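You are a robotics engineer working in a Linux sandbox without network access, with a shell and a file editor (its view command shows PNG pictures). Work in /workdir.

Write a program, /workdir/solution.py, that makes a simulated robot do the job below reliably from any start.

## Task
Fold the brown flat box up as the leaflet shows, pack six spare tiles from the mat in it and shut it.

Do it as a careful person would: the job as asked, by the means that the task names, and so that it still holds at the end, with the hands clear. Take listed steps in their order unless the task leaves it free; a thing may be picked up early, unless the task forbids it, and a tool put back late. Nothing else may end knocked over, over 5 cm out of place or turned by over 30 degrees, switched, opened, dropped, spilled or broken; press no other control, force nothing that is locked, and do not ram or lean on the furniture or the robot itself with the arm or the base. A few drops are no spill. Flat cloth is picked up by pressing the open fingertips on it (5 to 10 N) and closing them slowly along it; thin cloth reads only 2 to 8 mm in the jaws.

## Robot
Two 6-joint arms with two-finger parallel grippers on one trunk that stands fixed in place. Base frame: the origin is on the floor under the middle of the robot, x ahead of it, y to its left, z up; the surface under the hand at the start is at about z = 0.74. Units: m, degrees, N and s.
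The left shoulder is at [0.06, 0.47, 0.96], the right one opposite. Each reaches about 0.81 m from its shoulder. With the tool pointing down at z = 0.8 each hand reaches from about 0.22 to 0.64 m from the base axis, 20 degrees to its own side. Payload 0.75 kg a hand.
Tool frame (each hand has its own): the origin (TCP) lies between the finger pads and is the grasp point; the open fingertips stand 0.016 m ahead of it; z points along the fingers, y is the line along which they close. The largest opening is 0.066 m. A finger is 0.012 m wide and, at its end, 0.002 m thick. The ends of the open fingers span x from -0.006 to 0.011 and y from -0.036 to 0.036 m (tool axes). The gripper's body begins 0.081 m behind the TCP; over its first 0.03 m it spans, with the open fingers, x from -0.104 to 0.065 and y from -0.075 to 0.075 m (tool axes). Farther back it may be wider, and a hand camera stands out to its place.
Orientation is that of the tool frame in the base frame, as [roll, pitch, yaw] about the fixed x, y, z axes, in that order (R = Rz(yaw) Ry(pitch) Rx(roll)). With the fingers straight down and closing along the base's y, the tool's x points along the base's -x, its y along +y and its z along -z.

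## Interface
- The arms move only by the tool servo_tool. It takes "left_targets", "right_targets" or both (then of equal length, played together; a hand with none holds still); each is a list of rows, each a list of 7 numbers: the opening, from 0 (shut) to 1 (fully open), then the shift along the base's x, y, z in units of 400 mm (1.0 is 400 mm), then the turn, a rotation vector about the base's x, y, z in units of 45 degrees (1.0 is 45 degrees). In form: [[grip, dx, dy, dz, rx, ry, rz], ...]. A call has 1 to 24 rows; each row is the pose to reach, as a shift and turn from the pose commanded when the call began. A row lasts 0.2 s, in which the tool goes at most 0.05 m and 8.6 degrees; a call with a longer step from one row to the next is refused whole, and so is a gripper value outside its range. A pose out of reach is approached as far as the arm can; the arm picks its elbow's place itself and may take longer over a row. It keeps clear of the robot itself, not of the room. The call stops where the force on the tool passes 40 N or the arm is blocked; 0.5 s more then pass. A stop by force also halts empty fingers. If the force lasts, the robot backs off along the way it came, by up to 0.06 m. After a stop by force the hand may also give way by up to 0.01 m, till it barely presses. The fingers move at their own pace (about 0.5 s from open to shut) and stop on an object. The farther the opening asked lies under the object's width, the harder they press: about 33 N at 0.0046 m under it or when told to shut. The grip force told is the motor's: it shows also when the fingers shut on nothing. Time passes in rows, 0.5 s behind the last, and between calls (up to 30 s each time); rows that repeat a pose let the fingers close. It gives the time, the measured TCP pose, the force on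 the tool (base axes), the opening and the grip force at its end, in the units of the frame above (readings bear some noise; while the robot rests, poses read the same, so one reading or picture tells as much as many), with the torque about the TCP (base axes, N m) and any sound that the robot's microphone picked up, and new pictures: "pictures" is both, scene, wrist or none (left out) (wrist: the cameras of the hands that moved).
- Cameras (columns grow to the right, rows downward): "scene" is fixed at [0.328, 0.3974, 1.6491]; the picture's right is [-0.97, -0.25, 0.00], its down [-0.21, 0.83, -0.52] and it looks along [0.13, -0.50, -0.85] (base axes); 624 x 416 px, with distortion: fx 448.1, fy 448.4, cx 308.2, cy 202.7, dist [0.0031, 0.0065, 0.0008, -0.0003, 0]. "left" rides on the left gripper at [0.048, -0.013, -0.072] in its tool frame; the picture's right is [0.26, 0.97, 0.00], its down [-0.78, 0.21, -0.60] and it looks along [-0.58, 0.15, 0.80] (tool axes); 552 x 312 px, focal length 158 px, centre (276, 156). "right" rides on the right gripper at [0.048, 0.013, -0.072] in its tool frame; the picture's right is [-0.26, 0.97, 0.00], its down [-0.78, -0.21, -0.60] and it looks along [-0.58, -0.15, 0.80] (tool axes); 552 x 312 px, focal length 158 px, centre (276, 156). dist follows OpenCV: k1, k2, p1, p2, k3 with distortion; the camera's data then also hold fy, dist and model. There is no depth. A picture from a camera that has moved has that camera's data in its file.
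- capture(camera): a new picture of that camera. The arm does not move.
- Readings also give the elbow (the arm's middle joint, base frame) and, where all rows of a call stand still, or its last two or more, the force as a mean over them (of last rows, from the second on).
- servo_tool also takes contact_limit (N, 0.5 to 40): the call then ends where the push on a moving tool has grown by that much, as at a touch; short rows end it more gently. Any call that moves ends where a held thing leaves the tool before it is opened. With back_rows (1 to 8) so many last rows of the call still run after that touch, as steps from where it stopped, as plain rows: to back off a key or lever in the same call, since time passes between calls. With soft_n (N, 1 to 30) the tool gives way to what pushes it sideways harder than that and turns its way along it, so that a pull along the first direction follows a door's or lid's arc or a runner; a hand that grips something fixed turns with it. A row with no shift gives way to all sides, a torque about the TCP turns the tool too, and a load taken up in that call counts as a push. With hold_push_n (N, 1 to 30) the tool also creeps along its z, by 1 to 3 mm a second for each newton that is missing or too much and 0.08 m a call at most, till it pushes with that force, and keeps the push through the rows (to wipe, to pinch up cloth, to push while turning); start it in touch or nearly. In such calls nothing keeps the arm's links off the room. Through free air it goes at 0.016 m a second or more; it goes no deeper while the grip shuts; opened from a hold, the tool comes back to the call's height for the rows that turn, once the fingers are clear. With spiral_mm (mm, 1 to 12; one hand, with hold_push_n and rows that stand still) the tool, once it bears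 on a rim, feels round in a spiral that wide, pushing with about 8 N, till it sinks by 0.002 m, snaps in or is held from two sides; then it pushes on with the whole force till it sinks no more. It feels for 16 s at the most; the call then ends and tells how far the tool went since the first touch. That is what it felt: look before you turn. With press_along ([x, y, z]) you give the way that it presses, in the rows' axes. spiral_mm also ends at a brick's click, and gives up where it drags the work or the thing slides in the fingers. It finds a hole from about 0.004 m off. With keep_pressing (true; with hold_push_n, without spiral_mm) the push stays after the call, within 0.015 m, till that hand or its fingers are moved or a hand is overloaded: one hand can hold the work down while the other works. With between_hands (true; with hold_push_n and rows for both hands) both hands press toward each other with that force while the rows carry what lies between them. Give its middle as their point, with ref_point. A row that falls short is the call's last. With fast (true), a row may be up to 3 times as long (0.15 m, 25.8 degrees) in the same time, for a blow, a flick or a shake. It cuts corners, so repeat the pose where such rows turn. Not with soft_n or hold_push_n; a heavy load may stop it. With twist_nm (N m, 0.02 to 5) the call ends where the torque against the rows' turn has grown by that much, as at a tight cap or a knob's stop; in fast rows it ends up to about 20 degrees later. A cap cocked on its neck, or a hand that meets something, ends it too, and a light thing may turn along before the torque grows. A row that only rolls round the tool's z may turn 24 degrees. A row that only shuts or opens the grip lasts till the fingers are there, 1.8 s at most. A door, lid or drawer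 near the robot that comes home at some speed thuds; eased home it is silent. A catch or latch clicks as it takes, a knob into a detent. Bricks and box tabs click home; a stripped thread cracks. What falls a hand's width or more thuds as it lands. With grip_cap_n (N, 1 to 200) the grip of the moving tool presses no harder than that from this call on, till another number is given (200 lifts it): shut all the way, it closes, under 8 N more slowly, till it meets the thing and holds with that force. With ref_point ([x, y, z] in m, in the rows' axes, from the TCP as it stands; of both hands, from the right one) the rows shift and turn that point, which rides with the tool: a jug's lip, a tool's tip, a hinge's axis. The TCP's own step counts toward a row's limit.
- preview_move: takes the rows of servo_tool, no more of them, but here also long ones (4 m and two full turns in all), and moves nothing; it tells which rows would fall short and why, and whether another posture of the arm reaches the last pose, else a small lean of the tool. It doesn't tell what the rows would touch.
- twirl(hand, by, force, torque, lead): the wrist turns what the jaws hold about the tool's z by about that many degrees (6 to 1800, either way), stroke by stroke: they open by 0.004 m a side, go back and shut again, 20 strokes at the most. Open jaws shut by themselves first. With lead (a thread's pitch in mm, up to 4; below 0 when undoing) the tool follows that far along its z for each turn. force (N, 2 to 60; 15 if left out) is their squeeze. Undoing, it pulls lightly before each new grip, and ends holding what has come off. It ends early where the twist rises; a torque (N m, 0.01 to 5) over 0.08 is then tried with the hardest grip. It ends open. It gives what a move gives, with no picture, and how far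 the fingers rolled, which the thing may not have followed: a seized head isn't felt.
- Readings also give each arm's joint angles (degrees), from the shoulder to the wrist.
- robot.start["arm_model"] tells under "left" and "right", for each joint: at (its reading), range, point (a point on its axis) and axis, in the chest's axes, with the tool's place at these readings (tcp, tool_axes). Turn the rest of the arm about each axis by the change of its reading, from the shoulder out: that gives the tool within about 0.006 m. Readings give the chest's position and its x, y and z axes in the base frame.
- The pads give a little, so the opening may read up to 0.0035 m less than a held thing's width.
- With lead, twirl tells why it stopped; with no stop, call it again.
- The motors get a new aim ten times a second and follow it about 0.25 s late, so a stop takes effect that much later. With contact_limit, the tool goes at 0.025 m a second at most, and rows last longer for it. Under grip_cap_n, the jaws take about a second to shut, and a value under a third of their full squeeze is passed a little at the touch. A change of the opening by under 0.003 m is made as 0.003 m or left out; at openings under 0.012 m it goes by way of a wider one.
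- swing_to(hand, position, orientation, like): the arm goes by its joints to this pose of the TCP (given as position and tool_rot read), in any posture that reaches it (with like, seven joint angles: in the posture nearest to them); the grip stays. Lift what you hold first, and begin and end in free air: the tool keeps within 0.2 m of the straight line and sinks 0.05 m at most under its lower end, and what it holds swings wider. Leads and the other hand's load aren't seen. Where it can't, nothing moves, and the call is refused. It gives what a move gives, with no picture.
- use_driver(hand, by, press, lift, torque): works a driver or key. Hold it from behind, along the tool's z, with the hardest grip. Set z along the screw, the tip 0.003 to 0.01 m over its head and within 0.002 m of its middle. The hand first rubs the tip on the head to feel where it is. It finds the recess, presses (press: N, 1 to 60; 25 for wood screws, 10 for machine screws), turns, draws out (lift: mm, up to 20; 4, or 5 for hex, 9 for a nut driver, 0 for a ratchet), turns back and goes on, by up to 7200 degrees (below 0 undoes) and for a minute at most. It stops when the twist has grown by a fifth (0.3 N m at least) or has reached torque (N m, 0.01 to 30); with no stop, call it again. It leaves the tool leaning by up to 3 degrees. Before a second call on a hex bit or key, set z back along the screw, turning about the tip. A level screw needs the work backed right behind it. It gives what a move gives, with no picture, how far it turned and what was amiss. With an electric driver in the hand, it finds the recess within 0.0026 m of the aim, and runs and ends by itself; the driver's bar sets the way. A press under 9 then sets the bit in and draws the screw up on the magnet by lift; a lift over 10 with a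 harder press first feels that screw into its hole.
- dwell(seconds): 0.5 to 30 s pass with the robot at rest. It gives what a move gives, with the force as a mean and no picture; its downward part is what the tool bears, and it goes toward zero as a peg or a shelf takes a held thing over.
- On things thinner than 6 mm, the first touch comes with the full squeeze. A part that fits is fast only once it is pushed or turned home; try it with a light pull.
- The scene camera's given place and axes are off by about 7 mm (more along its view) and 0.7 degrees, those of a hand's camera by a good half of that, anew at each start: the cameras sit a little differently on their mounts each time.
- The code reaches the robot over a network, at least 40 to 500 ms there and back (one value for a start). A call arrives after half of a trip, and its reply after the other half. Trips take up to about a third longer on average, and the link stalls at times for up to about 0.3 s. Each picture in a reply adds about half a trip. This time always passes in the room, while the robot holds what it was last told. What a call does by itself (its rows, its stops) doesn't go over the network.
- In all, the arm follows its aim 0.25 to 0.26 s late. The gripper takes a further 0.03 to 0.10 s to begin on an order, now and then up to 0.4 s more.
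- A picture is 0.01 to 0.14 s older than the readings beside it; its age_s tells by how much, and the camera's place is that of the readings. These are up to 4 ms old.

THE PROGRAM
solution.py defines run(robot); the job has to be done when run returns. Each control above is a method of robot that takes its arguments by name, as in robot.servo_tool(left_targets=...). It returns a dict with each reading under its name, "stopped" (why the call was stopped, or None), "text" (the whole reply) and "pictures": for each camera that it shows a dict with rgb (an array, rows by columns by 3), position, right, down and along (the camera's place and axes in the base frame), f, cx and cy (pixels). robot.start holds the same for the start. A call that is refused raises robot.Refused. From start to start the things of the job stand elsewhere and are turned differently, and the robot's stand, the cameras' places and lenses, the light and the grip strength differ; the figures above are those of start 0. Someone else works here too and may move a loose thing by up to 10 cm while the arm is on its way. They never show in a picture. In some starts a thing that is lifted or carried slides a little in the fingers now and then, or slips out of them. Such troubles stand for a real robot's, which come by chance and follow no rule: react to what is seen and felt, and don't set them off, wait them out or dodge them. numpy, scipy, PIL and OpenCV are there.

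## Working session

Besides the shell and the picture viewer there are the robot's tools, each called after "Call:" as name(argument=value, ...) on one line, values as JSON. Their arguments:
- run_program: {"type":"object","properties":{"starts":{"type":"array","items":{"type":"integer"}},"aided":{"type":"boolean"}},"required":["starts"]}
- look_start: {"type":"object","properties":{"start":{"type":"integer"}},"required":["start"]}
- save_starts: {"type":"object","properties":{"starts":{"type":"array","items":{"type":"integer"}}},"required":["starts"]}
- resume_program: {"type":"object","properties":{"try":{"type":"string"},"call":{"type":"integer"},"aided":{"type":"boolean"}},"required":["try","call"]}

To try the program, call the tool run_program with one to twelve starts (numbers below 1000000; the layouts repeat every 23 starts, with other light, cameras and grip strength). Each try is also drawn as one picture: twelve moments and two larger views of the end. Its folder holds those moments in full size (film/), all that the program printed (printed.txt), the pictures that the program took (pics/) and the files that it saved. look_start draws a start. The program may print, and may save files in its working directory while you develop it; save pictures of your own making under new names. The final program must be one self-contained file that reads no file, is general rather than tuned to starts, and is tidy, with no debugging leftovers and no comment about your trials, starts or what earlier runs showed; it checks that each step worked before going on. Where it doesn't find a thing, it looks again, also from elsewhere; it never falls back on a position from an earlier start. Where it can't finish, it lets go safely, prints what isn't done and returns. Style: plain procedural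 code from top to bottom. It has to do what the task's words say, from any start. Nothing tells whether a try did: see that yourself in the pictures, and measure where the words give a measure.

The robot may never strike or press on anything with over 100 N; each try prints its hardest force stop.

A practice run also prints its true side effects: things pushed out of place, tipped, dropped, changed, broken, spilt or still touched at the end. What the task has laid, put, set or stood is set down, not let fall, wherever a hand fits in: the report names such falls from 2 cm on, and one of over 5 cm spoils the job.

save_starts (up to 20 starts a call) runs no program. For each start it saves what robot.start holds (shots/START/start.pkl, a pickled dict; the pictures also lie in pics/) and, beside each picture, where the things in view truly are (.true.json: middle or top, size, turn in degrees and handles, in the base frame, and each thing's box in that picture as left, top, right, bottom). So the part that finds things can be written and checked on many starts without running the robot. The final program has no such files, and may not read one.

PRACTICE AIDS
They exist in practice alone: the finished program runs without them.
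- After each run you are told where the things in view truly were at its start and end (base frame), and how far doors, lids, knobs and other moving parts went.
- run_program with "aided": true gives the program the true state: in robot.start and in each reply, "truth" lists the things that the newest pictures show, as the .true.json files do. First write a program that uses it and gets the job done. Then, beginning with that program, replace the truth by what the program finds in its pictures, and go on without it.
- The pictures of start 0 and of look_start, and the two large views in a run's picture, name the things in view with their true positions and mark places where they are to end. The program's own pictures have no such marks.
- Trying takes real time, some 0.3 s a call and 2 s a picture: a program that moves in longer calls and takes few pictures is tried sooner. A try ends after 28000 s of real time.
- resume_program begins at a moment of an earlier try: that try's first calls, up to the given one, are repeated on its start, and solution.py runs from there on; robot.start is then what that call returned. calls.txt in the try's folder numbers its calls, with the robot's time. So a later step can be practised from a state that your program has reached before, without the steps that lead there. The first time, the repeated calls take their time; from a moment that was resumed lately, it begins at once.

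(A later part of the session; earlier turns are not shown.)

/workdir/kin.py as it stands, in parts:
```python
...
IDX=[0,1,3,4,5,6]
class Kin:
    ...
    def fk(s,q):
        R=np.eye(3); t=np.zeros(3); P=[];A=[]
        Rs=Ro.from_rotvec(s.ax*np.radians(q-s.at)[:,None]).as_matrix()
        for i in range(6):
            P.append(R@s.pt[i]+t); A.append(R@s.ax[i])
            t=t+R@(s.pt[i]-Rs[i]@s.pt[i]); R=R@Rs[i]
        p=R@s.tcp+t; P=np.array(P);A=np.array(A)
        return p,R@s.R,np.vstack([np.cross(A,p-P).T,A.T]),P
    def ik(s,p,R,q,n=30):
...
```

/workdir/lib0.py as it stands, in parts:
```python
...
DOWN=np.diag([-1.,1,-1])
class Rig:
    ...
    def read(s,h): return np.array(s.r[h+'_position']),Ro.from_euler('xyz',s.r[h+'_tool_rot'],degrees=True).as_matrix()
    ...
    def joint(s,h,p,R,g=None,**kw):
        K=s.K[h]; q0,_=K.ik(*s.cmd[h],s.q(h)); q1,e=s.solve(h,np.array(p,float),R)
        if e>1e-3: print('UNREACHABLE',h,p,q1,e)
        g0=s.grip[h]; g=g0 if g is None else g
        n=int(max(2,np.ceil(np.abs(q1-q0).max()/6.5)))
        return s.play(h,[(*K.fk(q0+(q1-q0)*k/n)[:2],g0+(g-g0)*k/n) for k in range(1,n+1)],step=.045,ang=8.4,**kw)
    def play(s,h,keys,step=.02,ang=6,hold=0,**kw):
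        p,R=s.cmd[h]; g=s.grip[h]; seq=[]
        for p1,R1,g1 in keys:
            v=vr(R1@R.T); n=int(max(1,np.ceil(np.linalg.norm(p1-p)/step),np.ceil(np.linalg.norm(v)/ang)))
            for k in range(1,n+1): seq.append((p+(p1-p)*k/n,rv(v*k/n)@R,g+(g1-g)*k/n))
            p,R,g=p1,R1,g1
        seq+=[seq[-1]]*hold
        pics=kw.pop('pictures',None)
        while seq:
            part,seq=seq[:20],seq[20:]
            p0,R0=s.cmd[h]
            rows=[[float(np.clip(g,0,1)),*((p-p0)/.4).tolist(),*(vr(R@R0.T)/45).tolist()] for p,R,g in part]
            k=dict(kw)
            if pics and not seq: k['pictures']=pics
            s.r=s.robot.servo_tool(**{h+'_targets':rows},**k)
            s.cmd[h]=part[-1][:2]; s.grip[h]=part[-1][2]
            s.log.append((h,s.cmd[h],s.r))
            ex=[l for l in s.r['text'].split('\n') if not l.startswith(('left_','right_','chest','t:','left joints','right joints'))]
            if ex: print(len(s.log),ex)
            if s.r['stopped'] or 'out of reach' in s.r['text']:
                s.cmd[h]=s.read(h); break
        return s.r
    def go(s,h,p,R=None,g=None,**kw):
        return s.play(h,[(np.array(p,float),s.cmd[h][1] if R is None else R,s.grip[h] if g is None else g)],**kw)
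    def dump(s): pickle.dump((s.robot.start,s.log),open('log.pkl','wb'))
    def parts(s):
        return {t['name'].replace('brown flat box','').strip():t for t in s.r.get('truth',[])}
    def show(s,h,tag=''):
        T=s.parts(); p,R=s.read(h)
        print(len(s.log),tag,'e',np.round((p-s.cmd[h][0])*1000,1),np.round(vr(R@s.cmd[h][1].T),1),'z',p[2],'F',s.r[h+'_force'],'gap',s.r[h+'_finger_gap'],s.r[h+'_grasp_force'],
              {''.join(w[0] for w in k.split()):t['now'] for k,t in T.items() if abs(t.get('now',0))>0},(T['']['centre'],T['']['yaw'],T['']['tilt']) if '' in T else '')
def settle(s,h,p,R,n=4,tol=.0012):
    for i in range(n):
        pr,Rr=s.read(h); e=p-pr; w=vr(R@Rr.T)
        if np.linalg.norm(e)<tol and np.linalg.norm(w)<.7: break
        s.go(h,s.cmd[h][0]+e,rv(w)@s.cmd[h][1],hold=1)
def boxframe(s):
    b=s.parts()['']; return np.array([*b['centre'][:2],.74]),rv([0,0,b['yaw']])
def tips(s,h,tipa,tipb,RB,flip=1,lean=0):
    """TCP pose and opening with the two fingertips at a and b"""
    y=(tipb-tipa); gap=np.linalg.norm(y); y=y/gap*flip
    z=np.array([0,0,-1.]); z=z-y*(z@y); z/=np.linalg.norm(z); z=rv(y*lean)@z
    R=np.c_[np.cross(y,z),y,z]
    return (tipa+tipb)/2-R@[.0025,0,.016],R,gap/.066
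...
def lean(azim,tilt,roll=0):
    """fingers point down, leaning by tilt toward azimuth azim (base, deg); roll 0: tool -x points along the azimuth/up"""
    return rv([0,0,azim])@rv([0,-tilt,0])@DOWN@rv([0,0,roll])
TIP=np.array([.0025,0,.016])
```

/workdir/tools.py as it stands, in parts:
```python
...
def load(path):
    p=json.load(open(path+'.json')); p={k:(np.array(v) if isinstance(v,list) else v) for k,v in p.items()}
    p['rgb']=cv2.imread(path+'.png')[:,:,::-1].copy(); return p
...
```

View /workdir/v/a.png

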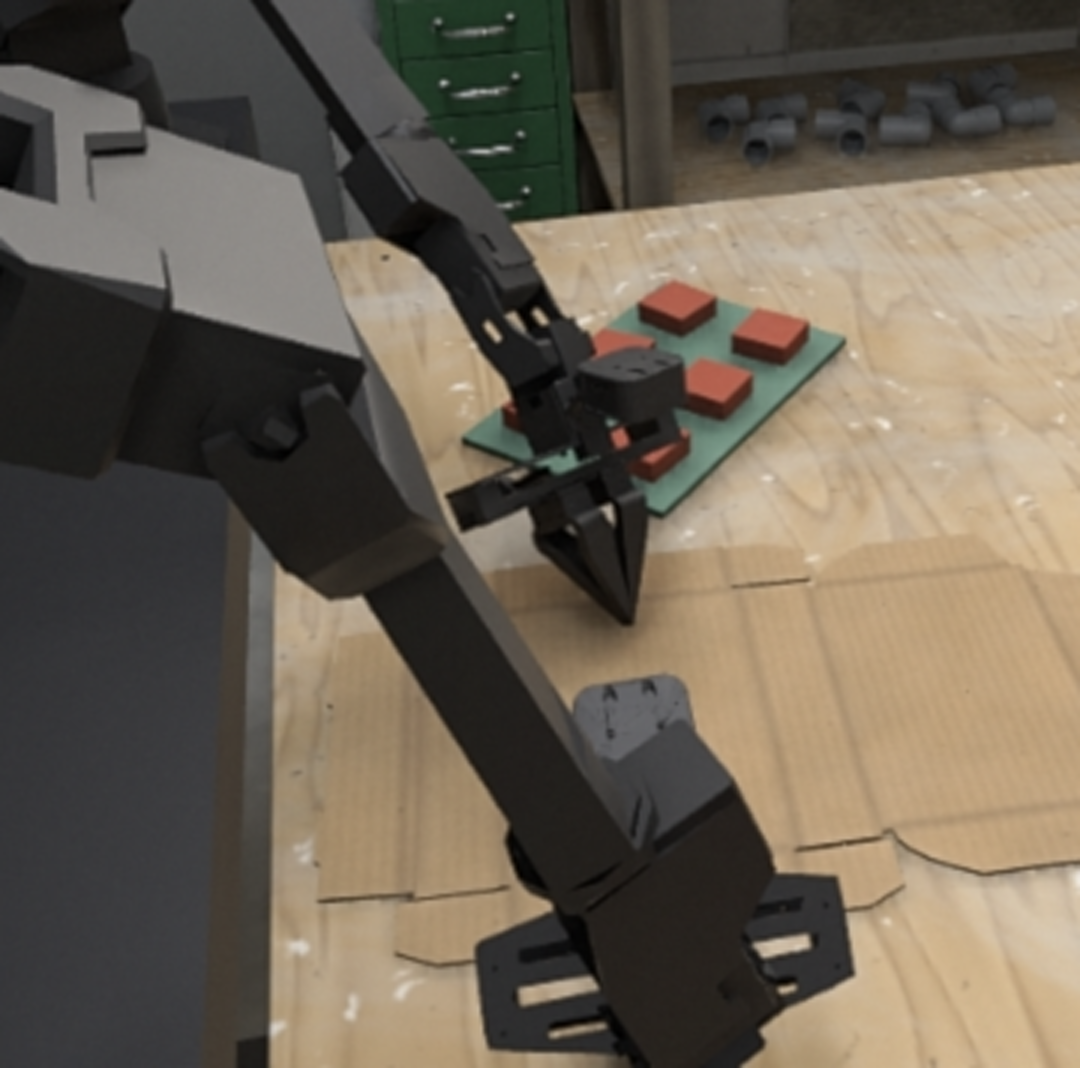

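```bash
cd /workdir; python3 -c "
from kin import *
import pickle,glob
np.set_printoptions(precision=2,suppress=True,linewidth=200)
for run,h,idx in (('006','right',range(8,17)),('009','left',range(1,12)),('009','right',[8,11,14,19])):
  st,log=pickle.load(open(glob.glob('runs/'+run+'*/log.pkl')[0],'rb'))
  K=Kin(st['arm_model'][h]); cmd=None
  for i,(hh,c,r) in enumerate(log):
    if hh==h: cmd=c
    if i not in idx: continue
    q=np.array(r[h+'_joint angles'])[IDX]; pr=np.array(r[h+'_position']); Rr=Ro.from_euler('xyz',r[h+'_tool_rot'],degrees=True).as_matrix()
    pf,Rf,J,_=K.fk(q); qr,_=K.ik(pr,Rr,q); qc,_=K.ik(*cmd,q)
    tau=-J.T@np.r_[r[h+'_force'],r[h+'_ft_torque']]
    print(run,h[0],i+1,np.round((pr-cmd[0])*1000,1),'dq',qc-qr,'tau',tau,r[h+'_force'],np.round(q))
"
```

```text
006 r 9 [-4.6 -0.7  0.6] dq [-0.38  0.48 -0.83  0.87 -0.36 -0.97] tau [ 0.42 -0.69 -1.82  0.13 -1.19 -0.01] [-5.9, -2.9, 0.8] [ 19.  51.  64.   2.  68. 117.]
006 r 10 [-3.  -0.9 15.3] dq [-0.34  2.08 -0.94  1.02 -1.45 -1.08] tau [ 0.23  5.69 -0.74  0.08 -2.99 -0.11] [-14.0, -5.2, 16.1] [ 19.  53.  64.   2.  66. 117.]
006 r 11 [ 4.1 -2.2 14.2] dq [-0.06  1.76 -0.44  1.25 -0.17 -0.98] tau [ 0.89  8.64  4.95  0.3   0.66 -0.11] [3.0, -0.5, 14.8] [ 19.  52.  65.   2.  64. 117.]
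006 r 12 [ 6.9 -2.9 13.6] dq [ 0.04  1.62 -0.24  1.47  0.35 -1.  ] tau [ 0.58  8.38  6.47 -0.02  1.79  0.02] [10.0, 2.3, 12.2] [ 19.  52.  67.   2.  63. 117.]
006 r 13 [ 7.3 -2.6 14. ] dq [ 0.11  1.46  0.11  1.5  -0.05 -1.28] tau [ 1.36  7.55  5.88  0.29  1.6  -0.07] [8.5, 0.4, 11.7] [ 20.  46.  78.  -3.  50. 122.]
006 r 14 [ 6.3 -0.3 14.5] dq [-0.12  1.42  0.28  1.76 -0.55 -1.46] tau [0.27 7.92 5.83 0.38 1.52 0.01] [5.9, 1.6, 13.3] [ 23.  41.  88. -13.  37. 132.]
006 r 15 [ 5.8  1.1 14.7] dq [-0.32  1.34  0.58  1.57 -1.42 -1.26] tau [-0.15  7.16  5.29  0.45  1.25 -0.06] [4.5, 2.1, 12.3] [ 26.  38.  97. -34.  26. 153.]
006 r 16 [ 5.5  1.  15. ] dq [-0.3   1.49  0.33  1.72 -1.19 -1.37] tau [-0.37  7.7   4.97  0.46  1.   -0.02] [2.3, 1.7, 14.2] [ 26.  38.  98. -35.  25. 155.]
006 r 17 [ 1.7  0.7 14.6] dq [-0.55  2.   -0.84  2.52 -0.17 -2.44] tau [ 1.04  4.17  1.63  0.4  -0.    0.03] [-1.3, -2.8, 8.8] [ 24.  40.  92. -15.  35. 134.]
009 l 2 [-3.5  6.2 -2.5] dq [ 0.18  0.75 -1.79 -1.32  0.3   1.35] tau [-0.14  0.24 -1.04  0.01 -0.71 -0.  ] [-2.6, 4.0, 1.7] [ 58.  43.  80.  11.  24. -16.]
009 l 3 [-3.5  4.8  0.1] dq [ 0.19  0.85 -1.64 -2.52  0.24  2.68] tau [-0.66  0.4  -0.69 -0.03 -0.55  0.02] [-2.7, 2.6, 2.0] [ 58.  48.  79.  15.  18. -20.]
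009 l 4 [ 0.9 -2.2 17.8] dq [ 0.18  2.22 -1.34 -3.24  0.66  3.2 ] tau [-0.06  7.82  2.27 -0.11  0.15 -0.01] [-4.6, 7.7, 15.8] [ 58.  50.  78.  18.  16. -23.]
009 l 5 [ 1.4 -3.  17.9] dq [ 0.22  2.09 -1.1  -3.69  0.59  3.66] tau [-0.5   7.36  2.13 -0.11  0.13  0.01] [-5.0, 7.0, 14.8] [ 58.  51.  78.  18.  16. -23.]
009 l 6 [ 1.5 -3.2 17.9] dq [ 0.18  2.06 -1.04 -3.22  0.61  3.18] tau [-0.56  7.01  2.18 -0.12  0.19  0.02] [-4.5, 6.0, 13.9] [ 58.  51.  78.  18.  16. -23.]
009 l 7 [ 1.6 -3.3 17.9] dq [ 0.18  2.04 -0.99 -3.2   0.58  3.16] tau [-0.18  7.3   2.58 -0.1   0.41  0.02] [-3.5, 5.5, 14.0] [ 58.  51.  78.  18.  16. -23.]
009 l 8 [ 1.6 -3.4 17.9] dq [ 0.18  2.04 -1.05 -3.4   0.73  3.35] tau [-0.19  7.25  2.58 -0.15  0.4  -0.04] [-3.5, 5.3, 13.9] [ 58.  51.  78.  18.  16. -23.]
009 l 9 [ 1.7 -3.5 17.9] dq [ 0.18  2.02 -1.   -3.38  0.71  3.34] tau [-0.69  6.93  2.25 -0.18  0.22 -0.03] [-4.5, 5.5, 13.6] [ 58.  51.  78.  18.  16. -23.]
009 l 10 [ 2. -4. 18.] dq [ 0.18  1.94 -0.8  -3.25  0.59  3.2 ] tau [0.16 2.53 0.59 0.02 0.07 0.03] [-1.7, 3.4, 5.2] [ 58.  51.  78.  18.  16. -23.]
009 l 11 [ 1.7 -4.1 18.2] dq [ 0.15  1.98 -0.84 -3.18  0.6   3.1 ] tau [0.25 0.4  0.   0.04 0.01 0.01] [-0.2, 1.1, 0.9] [ 58.  51.  78.  18.  16. -23.]
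009 l 12 [ 1.9 -4.1 18.3] dq [ 0.19  1.95 -0.7  -3.21  0.37  3.23] tau [ 0.41 -0.06 -0.08  0.04  0.04  0.  ] [0.4, 0.6, -0.1] [ 58.  51.  78.  17.  16. -23.]
009 r 9 [-1.6 -1.8 10.8] dq [ 0.92  1.72  0.53  5.77 -2.02 -5.48] tau [0.39 0.35 0.26 0.   0.02 0.05] [0.5, -1.3, 0.9] [   8.   27.  133.   79.   40. -149.]
009 r 12 [-0.6 -2.6 -0.4] dq [ 0.46  0.01 -0.25  0.14 -0.14 -0.06] tau [ 0.38  0.64 -0.88  0.28 -0.26  0.03] [-2.5, -3.2, 3.9] [  14.   28.  132.   87.   36. -150.]
009 r 15 [-0.9 -6.3 -4.1] dq [ 0.98 -0.52 -0.55 -0.64 -0.2   0.99] tau [ 1.62  0.88 -0.62  0.12  0.29 -0.04] [-1.0, -6.0, 4.1] [  20.   29.  130.   89.   34. -147.]
009 r 20 [-1.3 -1.1  8. ] dq [ 0.54  1.49 -0.87  0.37 -0.83  0.28] tau [ 1.65  4.78 -4.78  1.32 -1.82 -0.1 ] [-15.7, -15.2, 26.8] [  11.   29.  134.   87.   38. -155.]
```

```bash
cd /workdir
cat > exp.py <<'E'
def run(robot):
    s=Rig(robot); h='right'
    c,RB=boxframe(s); B=lambda x,y,z: c+RB@np.array([x,y,z])/1000
    yaw=s.parts()['']['yaw']
    s.go('right',[.3,-.35,1.0],step=.04)
    RL=lean(-65,35); p=B(-60,0,3)-RL@TIP
    s.joint('left',p+[0,0,.06],RL,0); s.go('left',p+[0,0,.01],hold=2); s.go('left',p-[0,0,.018],step=.005,hold=2); s.show('left','hold')
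    c,RB=boxframe(s)
    R=lean(yaw+180,28); p=B(158,0,10)-R@TIP
    s.joint(h,p+[0,0,.05],R,0); s.go(h,p,R); settle(s,h,p,R)
    z0=0
    def M(*pts,pic=None):
        P=[B(x,0,z+z0)-R@TIP for x,z in pts]
        s.play(h,[(p+off,s.cmd[h][1],0) for p in P],step=.004,ang=2,hold=1,pictures=pic); s.show(h,str(pts[-1])+str(np.round((s.read(h)[0]+R@TIP-c)@RB*1000)))
    off=s.cmd[h][0]-p
    for z in (6,3,0,-3):
        M((158,z))
        if s.r['right_force'][2]>7: break
    z0=z+1
    M((136,0),pic='wrist')
    M((134,8))
    M((130,16))
    M((150,16))
    M((150,2))
    M((132,2),(125,16),(110,22),pic='wrist')
    M((150,22),(150,5))
    M((130,5),(120,16),(100,24))
    M((150,24),(150,10))
    M((120,10),(100,24),(85,28),pic='both')
    M((150,28),(150,10))
    M((115,10),(100,24),(80,28),(70,20))
    M((70,45),(150,70),pic='both')
    s.r=robot.dwell(seconds=20); s.go(h,s.cmd[h][0]); s.show(h)
    s.dump()
E
sed -i "s/print(len(s.log),tag,'e',np.round((p-s.cmd\[h\]\[0\])\*1000,1),np.round(vr(R@s.cmd\[h\]\[1\].T),1),'z',p\[2\],'F'/print(len(s.log),tag,'F'/; s/'left joints','right joints'))/'left joints','right joints','stops so'))/" lib0.py
cat lib0.py exp.py > solution.py
```

```text
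(no output)
```

Call:
run_program(starts=[17], aided=true)

```text
start 17: the program ran to its end; ended at 100 s after 33 calls; force stops 3, the hardest at 47 N; side effects: tile box is still touched; picture: runs/010_start17/film.png
truly, at the start (base frame, m): brown flat box middle [0.373, -0.13, 0.741], turned -95.0 degrees; spare tile middle [0.373, 0.157, 0.757], turned 130.0 degrees; brown flat box inside top [0.375, -0.131, 0.743], turned -95.0 degrees; spare tile middle [0.493, 0.158, 0.757], turned 137.0 degrees; spare tile middle [0.553, 0.219, 0.757], turned 139.0 degrees; spare tile middle [0.433, 0.098, 0.757], turned 132.0 degrees; spare tile middle [0.433, 0.217, 0.757], turned 142.0 degrees; spare tile middle [0.493, 0.278, 0.757], turned 129.0 degrees; brown flat box left side middle [0.383, -0.008, 0.741], turned to 0.0 degrees (shut 90.0, open 0.0); brown flat box left front ear middle [0.286, 0.0, 0.741], turned to -0.0 degrees (shut 90.0, open 0.0); brown flat box front wall middle [0.277, -0.122, 0.741], turned to -0.0 degrees (shut 90.0, open 0.0); mat middle [0.463, 0.188, 0.744], turned 135.0 degrees; brown flat box wall top middle [0.253, -0.12, 0.741], turned to -0.0 degrees (shut 90.0, open 0.0); brown flat box left back ear middle [0.478, -0.016, 0.741], turned to 0.0 degrees (shut 90.0, open 0.0); brown flat box inner wall middle [0.228, -0.118, 0.741], turned to 0.0 degrees (shut 90.0, open 0.0); brown flat box back wall middle [0.468, -0.138, 0.741], turned to -0.0 degrees (shut 90.0, open 0.0)
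truly, at the end (base frame, m): brown flat box middle [0.388, -0.101, 0.742], turned -98.0 degrees; spare tile middle [0.374, 0.16, 0.757], turned 130.0 degrees; spare tile middle [0.494, 0.161, 0.757], turned 137.0 degrees; spare tile middle [0.553, 0.221, 0.757], turned 139.0 degrees; spare tile middle [0.434, 0.101, 0.757], turned 132.0 degrees; spare tile middle [0.434, 0.22, 0.757], turned 142.0 degrees; spare tile middle [0.494, 0.281, 0.757], turned 129.0 degrees; brown flat box left side middle [0.405, 0.021, 0.742], turned to -0.0 degrees (shut 90.0, open 0.0); brown flat box right side middle [0.372, -0.223, 0.742], turned to -0.0 degrees (shut 90.0, open 0.0); brown flat box front wall middle [0.293, -0.088, 0.742], turned to 0.0 degrees (shut 90.0, open 0.0); brown flat box back wall middle [0.483, -0.114, 0.742], turned to -0.0 degrees (shut 90.0, open 0.0); brown flat box wall top middle [0.269, -0.085, 0.742], turned to -0.0 degrees (shut 90.0, open 0.0); brown flat box left back ear middle [0.499, 0.008, 0.742], turned to 0.0 degrees (shut 90.0, open 0.0); brown flat box right back ear middle [0.466, -0.236, 0.742], turned to 0.0 degrees (shut 90.0, open 0.0); brown flat box right front ear middle [0.275, -0.21, 0.742], turned to 0.1 degrees (shut 90.0, open 0.0); brown flat box inner wall middle [0.245, -0.082, 0.742], turned to -0.0 degrees (shut 90.0, open 0.0)
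truly, parts that move: brown flat box left side turns from 90 (shut) to 0 (open) degrees: 0 at the start, 0 to 0 on the way, -0 at the end; brown flat box left front ear turns from 90 (shut) to 0 (open) degrees: -0 at the start, -0 to -0 on the way, 0 at the end; brown flat box front wall turns from 90 (shut) to 0 (open) degrees: -0 at the start, -0 to -0 on the way, 0 at the end; brown flat box wall top turns from 90 (shut) to 0 (open) degrees: -0 at the start, -0 to -0 on the way, -0 at the end; brown flat box left back ear turns from 90 (shut) to 0 (open) degrees: 0 at the start, 0 to 0 on the way, 0 at the end; brown flat box inner wall turns from 90 (shut) to 0 (open) degrees: 0 at the start, 0 to 0 on the way, -0 at the end; brown flat box back wall turns from 90 (shut) to 0 (open) degrees: -0 at the start, -0 to -0 on the way, -0 at the end; brown flat box right front ear turns from 90 (shut) to 0 (open) degrees: -0 at the start, -0 to 0.1 on the way, 0.1 at the end
4 hold F [-6.2, 8.0, 15.1] gap 0.0 25.6 {} ([0.379, -0.138, 0.741], -95.0, 0)
12 (158, 6)[157.  -1.   8.] F [0.3, -0.7, 0.7] gap 0.0 23.3 {} ([0.38, -0.14, 0.741], -95.0, 0)
13 (158, 3)[157.  -1.   7.] F [0.3, -0.4, 1.5] gap 0.0 23.8 {} ([0.38, -0.14, 0.741], -95.0, 0)
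14 (158, 0)[157.  -2.   2.] F [-2.1, 0.0, 1.8] gap 0.0 23.1 {} ([0.38, -0.14, 0.741], -95.0, 0)
15 (158, -3)[157.  -2.   2.] F [-7.4, -5.5, 13.1] gap 0.0 23.8 {} ([0.38, -0.14, 0.741], -95.0, 0)
16 ['stopped in row 5 (right hand): the force on the tool passed its limit at 46 N (the readings are from after the stop); the commanded pose is now the measured one']
16 (136, 0)[155.   0.   2.] F [2.2, 0.4, 0.7] gap 0.0 0.0 {} ([0.38, -0.14, 0.741], -95.0, 0)
17 (134, 8)[137.   1.   3.] F [-2.7, -3.2, 7.8] gap 0.0 0.1 {} ([0.383, -0.131, 0.742], -95.0, 0)
18 (130, 16)[134.   1.   3.] F [-0.4, -3.6, 1.9] gap 0.0 0.2 {} ([0.383, -0.129, 0.742], -95.0, 0)
19 (150, 16)[148.   0.   2.] F [2.5, 2.1, -1.3] gap 0.0 0.1 {} ([0.383, -0.128, 0.742], -95.0, 0)
20 (150, 2)[148.   4.   2.] F [-6.3, -5.2, 17.1] gap 0.0009 3.5 {} ([0.383, -0.128, 0.742], -95.0, 0)
21 ['stopped in row 5 (right hand): the force on the tool passed its limit at 47 N (the readings are from after the stop); the commanded pose is now the measured one']
21 (110, 22)[148.   4.   2.] F [-1.0, 0.1, 0.6] gap 0.0 0.3 {} ([0.383, -0.128, 0.742], -95.0, 0)
22 (150, 5)[147.   6.   2.] F [-5.3, -6.5, 13.4] gap 0.0007 2.6 {} ([0.383, -0.128, 0.742], -95.0, 0)
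23 ['stopped in row 5 (right hand): the force on the tool passed its limit at 45 N (the readings are from after the stop); the commanded pose is now the measured one']
23 (100, 24)[147.   6.   2.] F [-1.1, 0.8, 0.8] gap 0.0 0.3 {} ([0.383, -0.128, 0.742], -95.0, 0)
24 (150, 10)[147.   5.   4.] F [-0.8, 1.0, 2.0] gap 0.0 0.1 {} ([0.383, -0.128, 0.742], -95.0, 0)
25 (85, 28)[87. -1. 12.] F [-2.5, -2.0, -1.6] gap 0.0 0.0 {'rfe': 0.1} ([0.388, -0.111, 0.742], -97.0, 0)
27 (150, 10)[146.   4.   5.] F [-0.3, 0.3, 1.3] gap 0.0 0.1 {'rfe': 0.1} ([0.388, -0.111, 0.742], -97.0, 0)
29 (70, 20)[71.  2. 11.] F [-3.0, -1.7, 1.5] gap 0.0 0.0 {'rfe': 0.1} ([0.388, -0.101, 0.742], -98.0, 0)
31 (150, 70)[147.   3.  55.] F [2.9, 1.5, -2.4] gap 0.0 0.0 {'rfe': 0.1} ([0.388, -0.101, 0.742], -98.0, 0)
32  F [0.6, 0.7, -2.4] gap 0.0 0.1 {'rfe': 0.1} ([0.388, -0.101, 0.742], -98.0, 0)
```

```bash
cd /workdir; cat > exp.py <<'E'
def run(robot):
    s=Rig(robot); h='right'
    c,RB=boxframe(s); B=lambda x,y,z: c+RB@np.array([x,y,z])/1000
    s.go('left',[.3,.4,1.0],DOWN,step=.04)
    def T(xi,zi,gap,ang,dz=0):
        a=np.radians(ang); return tips(s,h,B(xi,0,zi+dz),B(xi+gap*np.cos(a),0,zi+dz+gap*np.sin(a)),RB,-1)
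    p,R,g=T(92,3,66,-4,12)
    s.joint(h,p+[0,0,.05],R,g); s.go(h,p,R); settle(s,h,p,R); off=s.cmd[h][0]-p; oR=s.cmd[h][1]@R.T
    def M(*a,g=None,**k):
        p,R,g0=T(*a); s.play(h,[(p+off,oR@R,g0 if g is None else g/66)],step=.004,ang=3,hold=1,**k)
        pr,Rr=s.read(h); s.show(h,str(a)+str(np.round((pr+Rr@[.0025,s.r[h+'_finger_gap']/2,.016]-c)@RB*1000)))
    M(92,3,66,-4,-5,grip_cap_n=10)
    M(92,3,66,-4,-8,pictures='wrist')
    M(94,3,44,-4,-8,g=36)
    M(96,3,42,15,-8,g=30)
    M(96,3,42,30,-8,g=30)
    M(96,3,42,45,-8,g=30,pictures='both')
    M(96,3,42,52,-8,g=30)
    M(96,3,60,45,-6,g=60,pictures='wrist')
    M(90,3,60,0,-6,g=60,pictures='wrist')
    s.dump()
E
cat lib0.py exp.py > solution.py
```

```text
(no output)
```

Call:
run_program(starts=[17], aided=true)

```text
start 17: the program ran to its end; ended at 33 s after 16 calls; force stops 0; side effects: tile box is still touched; picture: runs/011_start17/film.png
truly, at the start (base frame, m): brown flat box middle [0.373, -0.13, 0.741], turned -95.0 degrees; spare tile middle [0.373, 0.157, 0.757], turned 130.0 degrees; brown flat box inside top [0.375, -0.131, 0.743], turned -95.0 degrees; spare tile middle [0.493, 0.158, 0.757], turned 137.0 degrees; spare tile middle [0.553, 0.219, 0.757], turned 139.0 degrees; spare tile middle [0.433, 0.098, 0.757], turned 132.0 degrees; spare tile middle [0.433, 0.217, 0.757], turned 142.0 degrees; spare tile middle [0.493, 0.278, 0.757], turned 129.0 degrees; brown flat box left side middle [0.383, -0.008, 0.741], turned to 0.0 degrees (shut 90.0, open 0.0); brown flat box left front ear middle [0.286, 0.0, 0.741], turned to -0.0 degrees (shut 90.0, open 0.0); brown flat box front wall middle [0.277, -0.122, 0.741], turned to -0.0 degrees (shut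 90.0, open 0.0); mat middle [0.463, 0.188, 0.744], turned 135.0 degrees; brown flat box wall top middle [0.253, -0.12, 0.741], turned to -0.0 degrees (shut 90.0, open 0.0); brown flat box left back ear middle [0.478, -0.016, 0.741], turned to 0.0 degrees (shut 90.0, open 0.0); brown flat box inner wall middle [0.228, -0.118, 0.741], turned to 0.0 degrees (shut 90.0, open 0.0); brown flat box back wall middle [0.468, -0.138, 0.741], turned to -0.0 degrees (shut 90.0, open 0.0)
truly, at the end (base frame, m): brown flat box middle [0.377, -0.125, 0.741], turned -94.0 degrees; spare tile middle [0.373, 0.157, 0.757], turned 130.0 degrees; brown flat box inside top [0.379, -0.125, 0.743], turned -94.0 degrees; spare tile middle [0.493, 0.158, 0.757], turned 137.0 degrees; spare tile middle [0.553, 0.219, 0.757], turned 139.0 degrees; spare tile middle [0.433, 0.098, 0.757], turned 132.0 degrees; spare tile middle [0.433, 0.217, 0.757], turned 142.0 degrees; spare tile middle [0.493, 0.278, 0.757], turned 129.0 degrees; brown flat box right side middle [0.369, -0.247, 0.742], turned to 0.1 degrees (shut 90.0, open 0.0); brown flat box right back ear middle [0.464, -0.253, 0.742], turned to 0.0 degrees (shut 90.0, open 0.0); brown flat box right front ear middle [0.272, -0.241, 0.742], turned to 0.0 degrees (shut 90.0, open 0.0); brown flat box back wall middle [0.473, -0.13, 0.741], turned to 0.0 degrees (shut 90.0, open 0.0); brown flat box front wall middle [0.281, -0.119, 0.742], turned to 0.0 degrees (shut 90.0, open 0.0); brown flat box wall top middle [0.257, -0.117, 0.742], turned to 0.0 degrees (shut 90.0, open 0.0); brown flat box right lid wing middle [0.559, -0.249, 0.742], turned to 0.0 degrees (shut 90.0, open 0.0); brown flat box inner wall middle [0.232, -0.115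, 0.742], turned to -0.0 degrees (shut 90.0, open 0.0)
truly, parts that move: brown flat box left side turns from 90 (shut) to 0 (open) degrees: 0 at the start, 0 to 0 on the way, 0 at the end; brown flat box left front ear turns from 90 (shut) to 0 (open) degrees: -0 at the start, -0 to -0 on the way, -0 at the end; brown flat box front wall turns from 90 (shut) to 0 (open) degrees: -0 at the start, -0 to -0 on the way, 0 at the end; brown flat box wall top turns from 90 (shut) to 0 (open) degrees: -0 at the start, -0 to -0 on the way, 0 at the end; brown flat box left back ear turns from 90 (shut) to 0 (open) degrees: 0 at the start, 0 to 0 on the way, 0 at the end; brown flat box inner wall turns from 90 (shut) to 0 (open) degrees: 0 at the start, 0 to 0 on the way, -0 at the end; brown flat box back wall turns from 90 (shut) to 0 (open) degrees: -0 at the start, -0 to -0 on the way, 0 at the end; brown flat box right side turns from 90 (shut) to 0 (open) degrees: 0 at the start, 0 to 0.1 on the way, 0.1 at the end
8 (92, 3, 66, -4, -5)[91.  2.  4.] F [-4.1, -3.8, 14.0] gap 0.066 0.1 {} ([0.373, -0.13, 0.741], -95.0, 0)
9 (92, 3, 66, -4, -8)[91.  2.  4.] F [-6.8, -6.3, 22.8] gap 0.066 0.3 {} ([0.373, -0.13, 0.741], -95.0, 0)
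10 (94, 3, 44, -4, -8)[93.  3.  4.] F [-10.3, -15.5, 24.9] gap 0.0568 7.9 {} ([0.374, -0.129, 0.741], -95.0, 0)
11 (96, 3, 42, 15, -8)[97.  2.  3.] F [-1.8, 0.0, 6.4] gap 0.0299 0.0 {} ([0.374, -0.133, 0.741], -94.0, 0)
12 (96, 3, 42, 30, -8)[99.  2.  2.] F [-2.4, -2.0, 3.8] gap 0.0299 0.1 {} ([0.373, -0.135, 0.741], -94.0, 0)
13 (96, 3, 42, 45, -8)[99.  1.  2.] F [-2.7, -3.5, 3.8] gap 0.0299 0.0 {} ([0.373, -0.135, 0.741], -94.0, 0)
14 (96, 3, 42, 52, -8)[99.  1.  2.] F [-4.1, -5.0, 3.8] gap 0.0299 0.1 {} ([0.373, -0.135, 0.741], -94.0, 0)
15 (96, 3, 60, 45, -6)[96.  4.  1.] F [0.8, 1.8, 12.7] gap 0.0584 0.0 {'rs': 0.1} ([0.375, -0.132, 0.741], -93.0, 0)
16 (90, 3, 60, 0, -6)[89.  7.  4.] F [0.9, -4.8, 16.3] gap 0.0591 0.1 {'rs': 0.1} ([0.377, -0.125, 0.741], -94.0, 0)
```

```bash
cd /workdir; cat > exp.py <<'E'
def run(robot):
    s=Rig(robot); h='right'
    c,RB=boxframe(s); B=lambda x,y,z: c+RB@np.array([x,y,z])/1000
    s.go('left',[.3,.4,1.0],DOWN,step=.04)
    def T(xi,zi,gap,ang,dz=0):
        a=np.radians(ang); return tips(s,h,B(xi,0,zi+dz),B(xi+gap*np.cos(a),0,zi+dz+gap*np.sin(a)),RB,-1)
    p,R,g=T(92,3,66,-2,8)
    s.joint(h,p+[0,0,.05],R,g); s.go(h,p,R); settle(s,h,p,R); off=s.cmd[h][0]-p; oR=s.cmd[h][1]@R.T
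    def M(*a,g=None,f=6,**k):
        p,R,g0=T(*a,8)
        if f: k.update(hold_push_n=f,press_along=[0,0,-1])
        s.play(h,[(p+off,oR@R,g0 if g is None else g/66)],step=.003,ang=3,hold=2,**k)
        pr,Rr=s.read(h); s.show(h,str(a)+str(np.round((pr+Rr@[.0025,s.r[h+'_finger_gap']/2,.016]-c)@RB*1000)))
    M(92,3,66,-2,grip_cap_n=12)
    M(92,3,66,-2,pictures='wrist')
    M(94,3,44,-2,g=36,pictures='wrist')
    M(96,3,42,15,g=30)
    M(96,3,42,30,g=30)
    M(96,3,42,45,g=30,pictures='both')
    M(96,3,42,52,g=30)
    M(96,3,60,45,g=60,pictures='wrist')
    M(90,3,60,0,g=60,pictures='wrist')
    s.dump()
E
cat lib0.py exp.py > solution.py
```

```text
(no output)
```

Call:
run_program(starts=[17], aided=true)

```text
start 17: the program ran to its end; ended at 34 s after 16 calls; force stops 0; side effects: tile box is still touched; tile box right side is still touched; picture: runs/012_start17/film.png
truly, at the start (base frame, m): brown flat box middle [0.373, -0.13, 0.741], turned -95.0 degrees; spare tile middle [0.373, 0.157, 0.757], turned 130.0 degrees; brown flat box inside top [0.375, -0.131, 0.743], turned -95.0 degrees; spare tile middle [0.493, 0.158, 0.757], turned 137.0 degrees; spare tile middle [0.553, 0.219, 0.757], turned 139.0 degrees; spare tile middle [0.433, 0.098, 0.757], turned 132.0 degrees; spare tile middle [0.433, 0.217, 0.757], turned 142.0 degrees; spare tile middle [0.493, 0.278, 0.757], turned 129.0 degrees; brown flat box left side middle [0.383, -0.008, 0.741], turned to 0.0 degrees (shut 90.0, open 0.0); brown flat box left front ear middle [0.286, 0.0, 0.741], turned to -0.0 degrees (shut 90.0, open 0.0); brown flat box front wall middle [0.277, -0.122, 0.741], turned to -0.0 degrees (shut 90.0, open 0.0); mat middle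 [0.463, 0.188, 0.744], turned 135.0 degrees; brown flat box wall top middle [0.253, -0.12, 0.741], turned to -0.0 degrees (shut 90.0, open 0.0); brown flat box left back ear middle [0.478, -0.016, 0.741], turned to 0.0 degrees (shut 90.0, open 0.0); brown flat box inner wall middle [0.228, -0.118, 0.741], turned to 0.0 degrees (shut 90.0, open 0.0); brown flat box back wall middle [0.468, -0.138, 0.741], turned to -0.0 degrees (shut 90.0, open 0.0)
truly, at the end (base frame, m): brown flat box middle [0.377, -0.12, 0.741], turned -95.0 degrees; spare tile middle [0.373, 0.157, 0.757], turned 130.0 degrees; brown flat box inside top [0.379, -0.12, 0.743], turned -95.0 degrees; spare tile middle [0.493, 0.158, 0.757], turned 137.0 degrees; spare tile middle [0.553, 0.219, 0.757], turned 139.0 degrees; spare tile middle [0.433, 0.098, 0.757], turned 132.0 degrees; spare tile middle [0.433, 0.217, 0.757], turned 142.0 degrees; spare tile middle [0.493, 0.278, 0.757], turned 129.0 degrees; brown flat box right side middle [0.367, -0.243, 0.742], turned to 0.0 degrees (shut 90.0, open 0.0); brown flat box right back ear middle [0.462, -0.251, 0.742], turned to 0.0 degrees (shut 90.0, open 0.0); brown flat box right front ear middle [0.27, -0.235, 0.742], turned to 0.0 degrees (shut 90.0, open 0.0); brown flat box back wall middle [0.473, -0.128, 0.741], turned to -0.0 degrees (shut 90.0, open 0.0); brown flat box front wall middle [0.282, -0.112, 0.742], turned to 0.0 degrees (shut 90.0, open 0.0); brown flat box wall top middle [0.257, -0.11, 0.742], turned to -0.0 degrees (shut 90.0, open 0.0); brown flat box right lid wing middle [0.556, -0.249, 0.742], turned to 0.0 degrees (shut 90.0, open 0.0); brown flat box inner wall middle [0.233, -0.108, 0.742], turned to 0.0 degrees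 (shut 90.0, open 0.0)
truly, parts that move: brown flat box left side turns from 90 (shut) to 0 (open) degrees: 0 at the start, 0 to 0 on the way, 0 at the end; brown flat box left front ear turns from 90 (shut) to 0 (open) degrees: -0 at the start, -0 to -0 on the way, -0 at the end; brown flat box front wall turns from 90 (shut) to 0 (open) degrees: -0 at the start, -0 to -0 on the way, 0 at the end; brown flat box wall top turns from 90 (shut) to 0 (open) degrees: -0 at the start, -0 to -0 on the way, -0 at the end; brown flat box left back ear turns from 90 (shut) to 0 (open) degrees: 0 at the start, 0 to 0 on the way, 0 at the end; brown flat box inner wall turns from 90 (shut) to 0 (open) degrees: 0 at the start, 0 to 0 on the way, 0 at the end; brown flat box back wall turns from 90 (shut) to 0 (open) degrees: -0 at the start, -0 to -0 on the way, -0 at the end; brown flat box right side turns from 90 (shut) to 0 (open) degrees: 0 at the start, 0 to 0.5 on the way, 0 at the end
8 (92, 3, 66, -2)[89.  1.  6.] F [0.2, -0.1, 1.3] gap 0.066 0.0 {} ([0.373, -0.13, 0.741], -95.0, 0)
9 (92, 3, 66, -2)[88.  1.  4.] F [-6.5, -3.6, 13.0] gap 0.0655 0.0 {} ([0.374, -0.13, 0.741], -95.0, 0)
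10 (94, 3, 44, -2)[92.  2.  4.] F [-2.5, -4.8, 8.3] gap 0.0476 5.8 {'rs': 0.5} ([0.374, -0.129, 0.741], -95.0, 0)
11 (96, 3, 42, 15)[98.  1.  3.] F [-4.9, -2.4, 8.7] gap 0.0311 0.1 {'rs': 0.5} ([0.374, -0.129, 0.741], -94.0, 0)
12 (96, 3, 42, 30)[98. -0.  2.] F [-4.8, -1.8, 6.8] gap 0.0308 0.0 {'rs': 0.5} ([0.374, -0.129, 0.741], -94.0, 0)
13 (96, 3, 42, 45)[98.  0.  1.] F [-5.0, -5.0, 6.7] gap 0.0306 0.1 {'rs': 0.5} ([0.374, -0.129, 0.741], -94.0, 0)
14 (96, 3, 42, 52)[98.  0.  1.] F [-5.9, -4.6, 7.1] gap 0.0306 0.0 {'rs': 0.5} ([0.374, -0.129, 0.741], -94.0, 0)
15 (96, 3, 60, 45)[94.  3.  1.] F [2.9, 2.8, 8.7] gap 0.0584 0.1 {'rs': 0.1} ([0.377, -0.126, 0.741], -94.0, 0)
16 (90, 3, 60, 0)[89.  2.  4.] F [1.1, -0.9, 6.4] gap 0.0591 0.1 {} ([0.377, -0.12, 0.741], -95.0, 0)
```

```bash
cd /workdir; python3 - <<'E'
s=open('exp.py').read()
a=s.index("    M(92,3,66,-2,grip"); b=s.index("    s.dump()")
s=s[:a]+'''    M(92,3,66,-4,grip_cap_n=16,f=8)
    M(92,3,66,-4,f=8)
    M(94,3,44,-4,g=30,f=8)
    M(94,3,44,-4,g=30,f=0,pictures='wrist')
    M(94,3,44,0,g=30,f=0)
    M(95,3,43,5,g=30,f=0)
    M(96,3,42,15,g=30,f=0)
    M(96,3,42,30,g=30,f=8)
    M(96,3,42,45,g=30,pictures='both')
    M(96,3,42,52,g=30)
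    M(96,3,60,45,g=60,pictures='wrist')
    M(90,3,60,0,g=60,pictures='wrist')
'''+s[b:]
open('exp.py','w').write(s.replace("T(92,3,66,-2,8)","T(92,3,66,-4,8)"))
E
cat lib0.py exp.py > solution.py
```

```text
(no output)
```

Call:
run_program(starts=[17], aided=true)

```text
start 17: the program ran to its end; ended at 39 s after 19 calls; force stops 0; side effects: tile box right side is still touched; picture: runs/013_start17/film.png
truly, at the start (base frame, m): brown flat box middle [0.373, -0.13, 0.741], turned -95.0 degrees; spare tile middle [0.373, 0.157, 0.757], turned 130.0 degrees; brown flat box inside top [0.375, -0.131, 0.743], turned -95.0 degrees; spare tile middle [0.493, 0.158, 0.757], turned 137.0 degrees; spare tile middle [0.553, 0.219, 0.757], turned 139.0 degrees; spare tile middle [0.433, 0.098, 0.757], turned 132.0 degrees; spare tile middle [0.433, 0.217, 0.757], turned 142.0 degrees; spare tile middle [0.493, 0.278, 0.757], turned 129.0 degrees; brown flat box left side middle [0.383, -0.008, 0.741], turned to 0.0 degrees (shut 90.0, open 0.0); brown flat box left front ear middle [0.286, 0.0, 0.741], turned to -0.0 degrees (shut 90.0, open 0.0); brown flat box front wall middle [0.277, -0.122, 0.741], turned to -0.0 degrees (shut 90.0, open 0.0); mat middle [0.463, 0.188, 0.744], turned 135.0 degrees; brown flat box wall top middle [0.253, -0.12, 0.741], turned to -0.0 degrees (shut 90.0, open 0.0); brown flat box left back ear middle [0.478, -0.016, 0.741], turned to 0.0 degrees (shut 90.0, open 0.0); brown flat box inner wall middle [0.228, -0.118, 0.741], turned to 0.0 degrees (shut 90.0, open 0.0); brown flat box back wall middle [0.468, -0.138, 0.741], turned to -0.0 degrees (shut 90.0, open 0.0)
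truly, at the end (base frame, m): brown flat box middle [0.377, -0.108, 0.741], turned -95.0 degrees; spare tile middle [0.373, 0.157, 0.757], turned 130.0 degrees; spare tile middle [0.493, 0.158, 0.757], turned 137.0 degrees; spare tile middle [0.553, 0.219, 0.757], turned 139.0 degrees; spare tile middle [0.433, 0.098, 0.757], turned 132.0 degrees; spare tile middle [0.433, 0.217, 0.757], turned 142.0 degrees; spare tile middle [0.493, 0.278, 0.757], turned 129.0 degrees; brown flat box right side middle [0.366, -0.23, 0.741], turned to -0.0 degrees (shut 90.0, open 0.0); brown flat box right back ear middle [0.461, -0.239, 0.742], turned to 0.1 degrees (shut 90.0, open 0.0); brown flat box right front ear middle [0.269, -0.222, 0.742], turned to 0.1 degrees (shut 90.0, open 0.0); brown flat box back wall middle [0.473, -0.116, 0.741], turned to 0.0 degrees (shut 90.0, open 0.0); brown flat box front wall middle [0.282, -0.099, 0.742], turned to 0.0 degrees (shut 90.0, open 0.0); brown flat box right lid wing middle [0.556, -0.237, 0.742], turned to 0.0 degrees (shut 90.0, open 0.0); brown flat box wall top middle [0.257, -0.097, 0.742], turned to -0.0 degrees (shut 90.0, open 0.0); brown flat box inner wall middle [0.233, -0.095, 0.742], turned to 0.0 degrees (shut 90.0, open 0.0); brown flat box lid middle [0.563, -0.124, 0.742], turned to -0.0 degrees (shut 90.0, open 0.0)
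truly, parts that move: brown flat box left side turns from 90 (shut) to 0 (open) degrees: 0 at the start, 0 to 0 on the way, 0 at the end; brown flat box left front ear turns from 90 (shut) to 0 (open) degrees: -0 at the start, -0 to -0 on the way, -0 at the end; brown flat box front wall turns from 90 (shut) to 0 (open) degrees: -0 at the start, -0 to -0 on the way, 0 at the end; brown flat box wall top turns from 90 (shut) to 0 (open) degrees: -0 at the start, -0 to -0 on the way, -0 at the end; brown flat box left back ear turns from 90 (shut) to 0 (open) degrees: 0 at the start, 0 to 0 on the way, 0 at the end; brown flat box inner wall turns from 90 (shut) to 0 (open) degrees: 0 at the start, 0 to 0 on the way, 0 at the end; brown flat box back wall turns from 90 (shut) to 0 (open) degrees: -0 at the start, -0 to -0 on the way, 0 at the end; brown flat box right side turns from 90 (shut) to 0 (open) degrees: 0 at the start, 0 to 0 on the way, -0 at the end
8 (92, 3, 66, -4)[91.  1.  4.] F [-4.7, -5.4, 7.6] gap 0.066 0.1 {} ([0.373, -0.13, 0.741], -95.0, 0)
9 (92, 3, 66, -4)[91.  1.  4.] F [-5.6, -5.8, 9.9] gap 0.066 0.6 {} ([0.373, -0.13, 0.741], -95.0, 0)
10 (94, 3, 44, -4)[100.   3.   3.] F [-1.6, -2.5, 3.5] gap 0.0308 1.6 {} ([0.375, -0.121, 0.741], -95.0, 0)
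11 (94, 3, 44, -4)[100.   3.   3.] F [-2.3, -2.6, 0.7] gap 0.0304 0.2 {} ([0.375, -0.12, 0.742], -95.0, 0)
12 (94, 3, 44, 0)[101.   2.   3.] F [-3.3, -2.4, 2.2] gap 0.0301 0.2 {} ([0.375, -0.12, 0.742], -95.0, 0)
13 (95, 3, 43, 5)[101.   3.   3.] F [-2.6, -1.2, 1.1] gap 0.0301 0.1 {} ([0.375, -0.12, 0.742], -95.0, 0)
14 (96, 3, 42, 15)[102.   2.   5.] F [-3.0, -2.8, 0.1] gap 0.0301 0.0 {} ([0.375, -0.12, 0.742], -95.0, 0)
15 (96, 3, 42, 30)[101.   2.   2.] F [-6.2, -3.7, 8.8] gap 0.0294 0.1 {} ([0.376, -0.12, 0.741], -95.0, 0)
16 (96, 3, 42, 45)[100.   2.   1.] F [-4.8, -5.4, 8.1] gap 0.0294 0.0 {} ([0.376, -0.119, 0.741], -95.0, 0)
17 (96, 3, 42, 52)[100.   3.   1.] F [-4.4, -6.1, 7.4] gap 0.0294 0.1 {} ([0.377, -0.118, 0.741], -95.0, 0)
18 (96, 3, 60, 45)[96.  5.  1.] F [4.0, 3.7, 7.0] gap 0.0587 0.0 {'rbe': 0.1, 'rfe': 0.1} ([0.378, -0.115, 0.741], -95.0, 0)
19 (90, 3, 60, 0)[89.  5.  4.] F [3.4, 0.0, 7.8] gap 0.0591 0.1 {'rbe': 0.1, 'rfe': 0.1} ([0.377, -0.108, 0.741], -95.0, 0)
```

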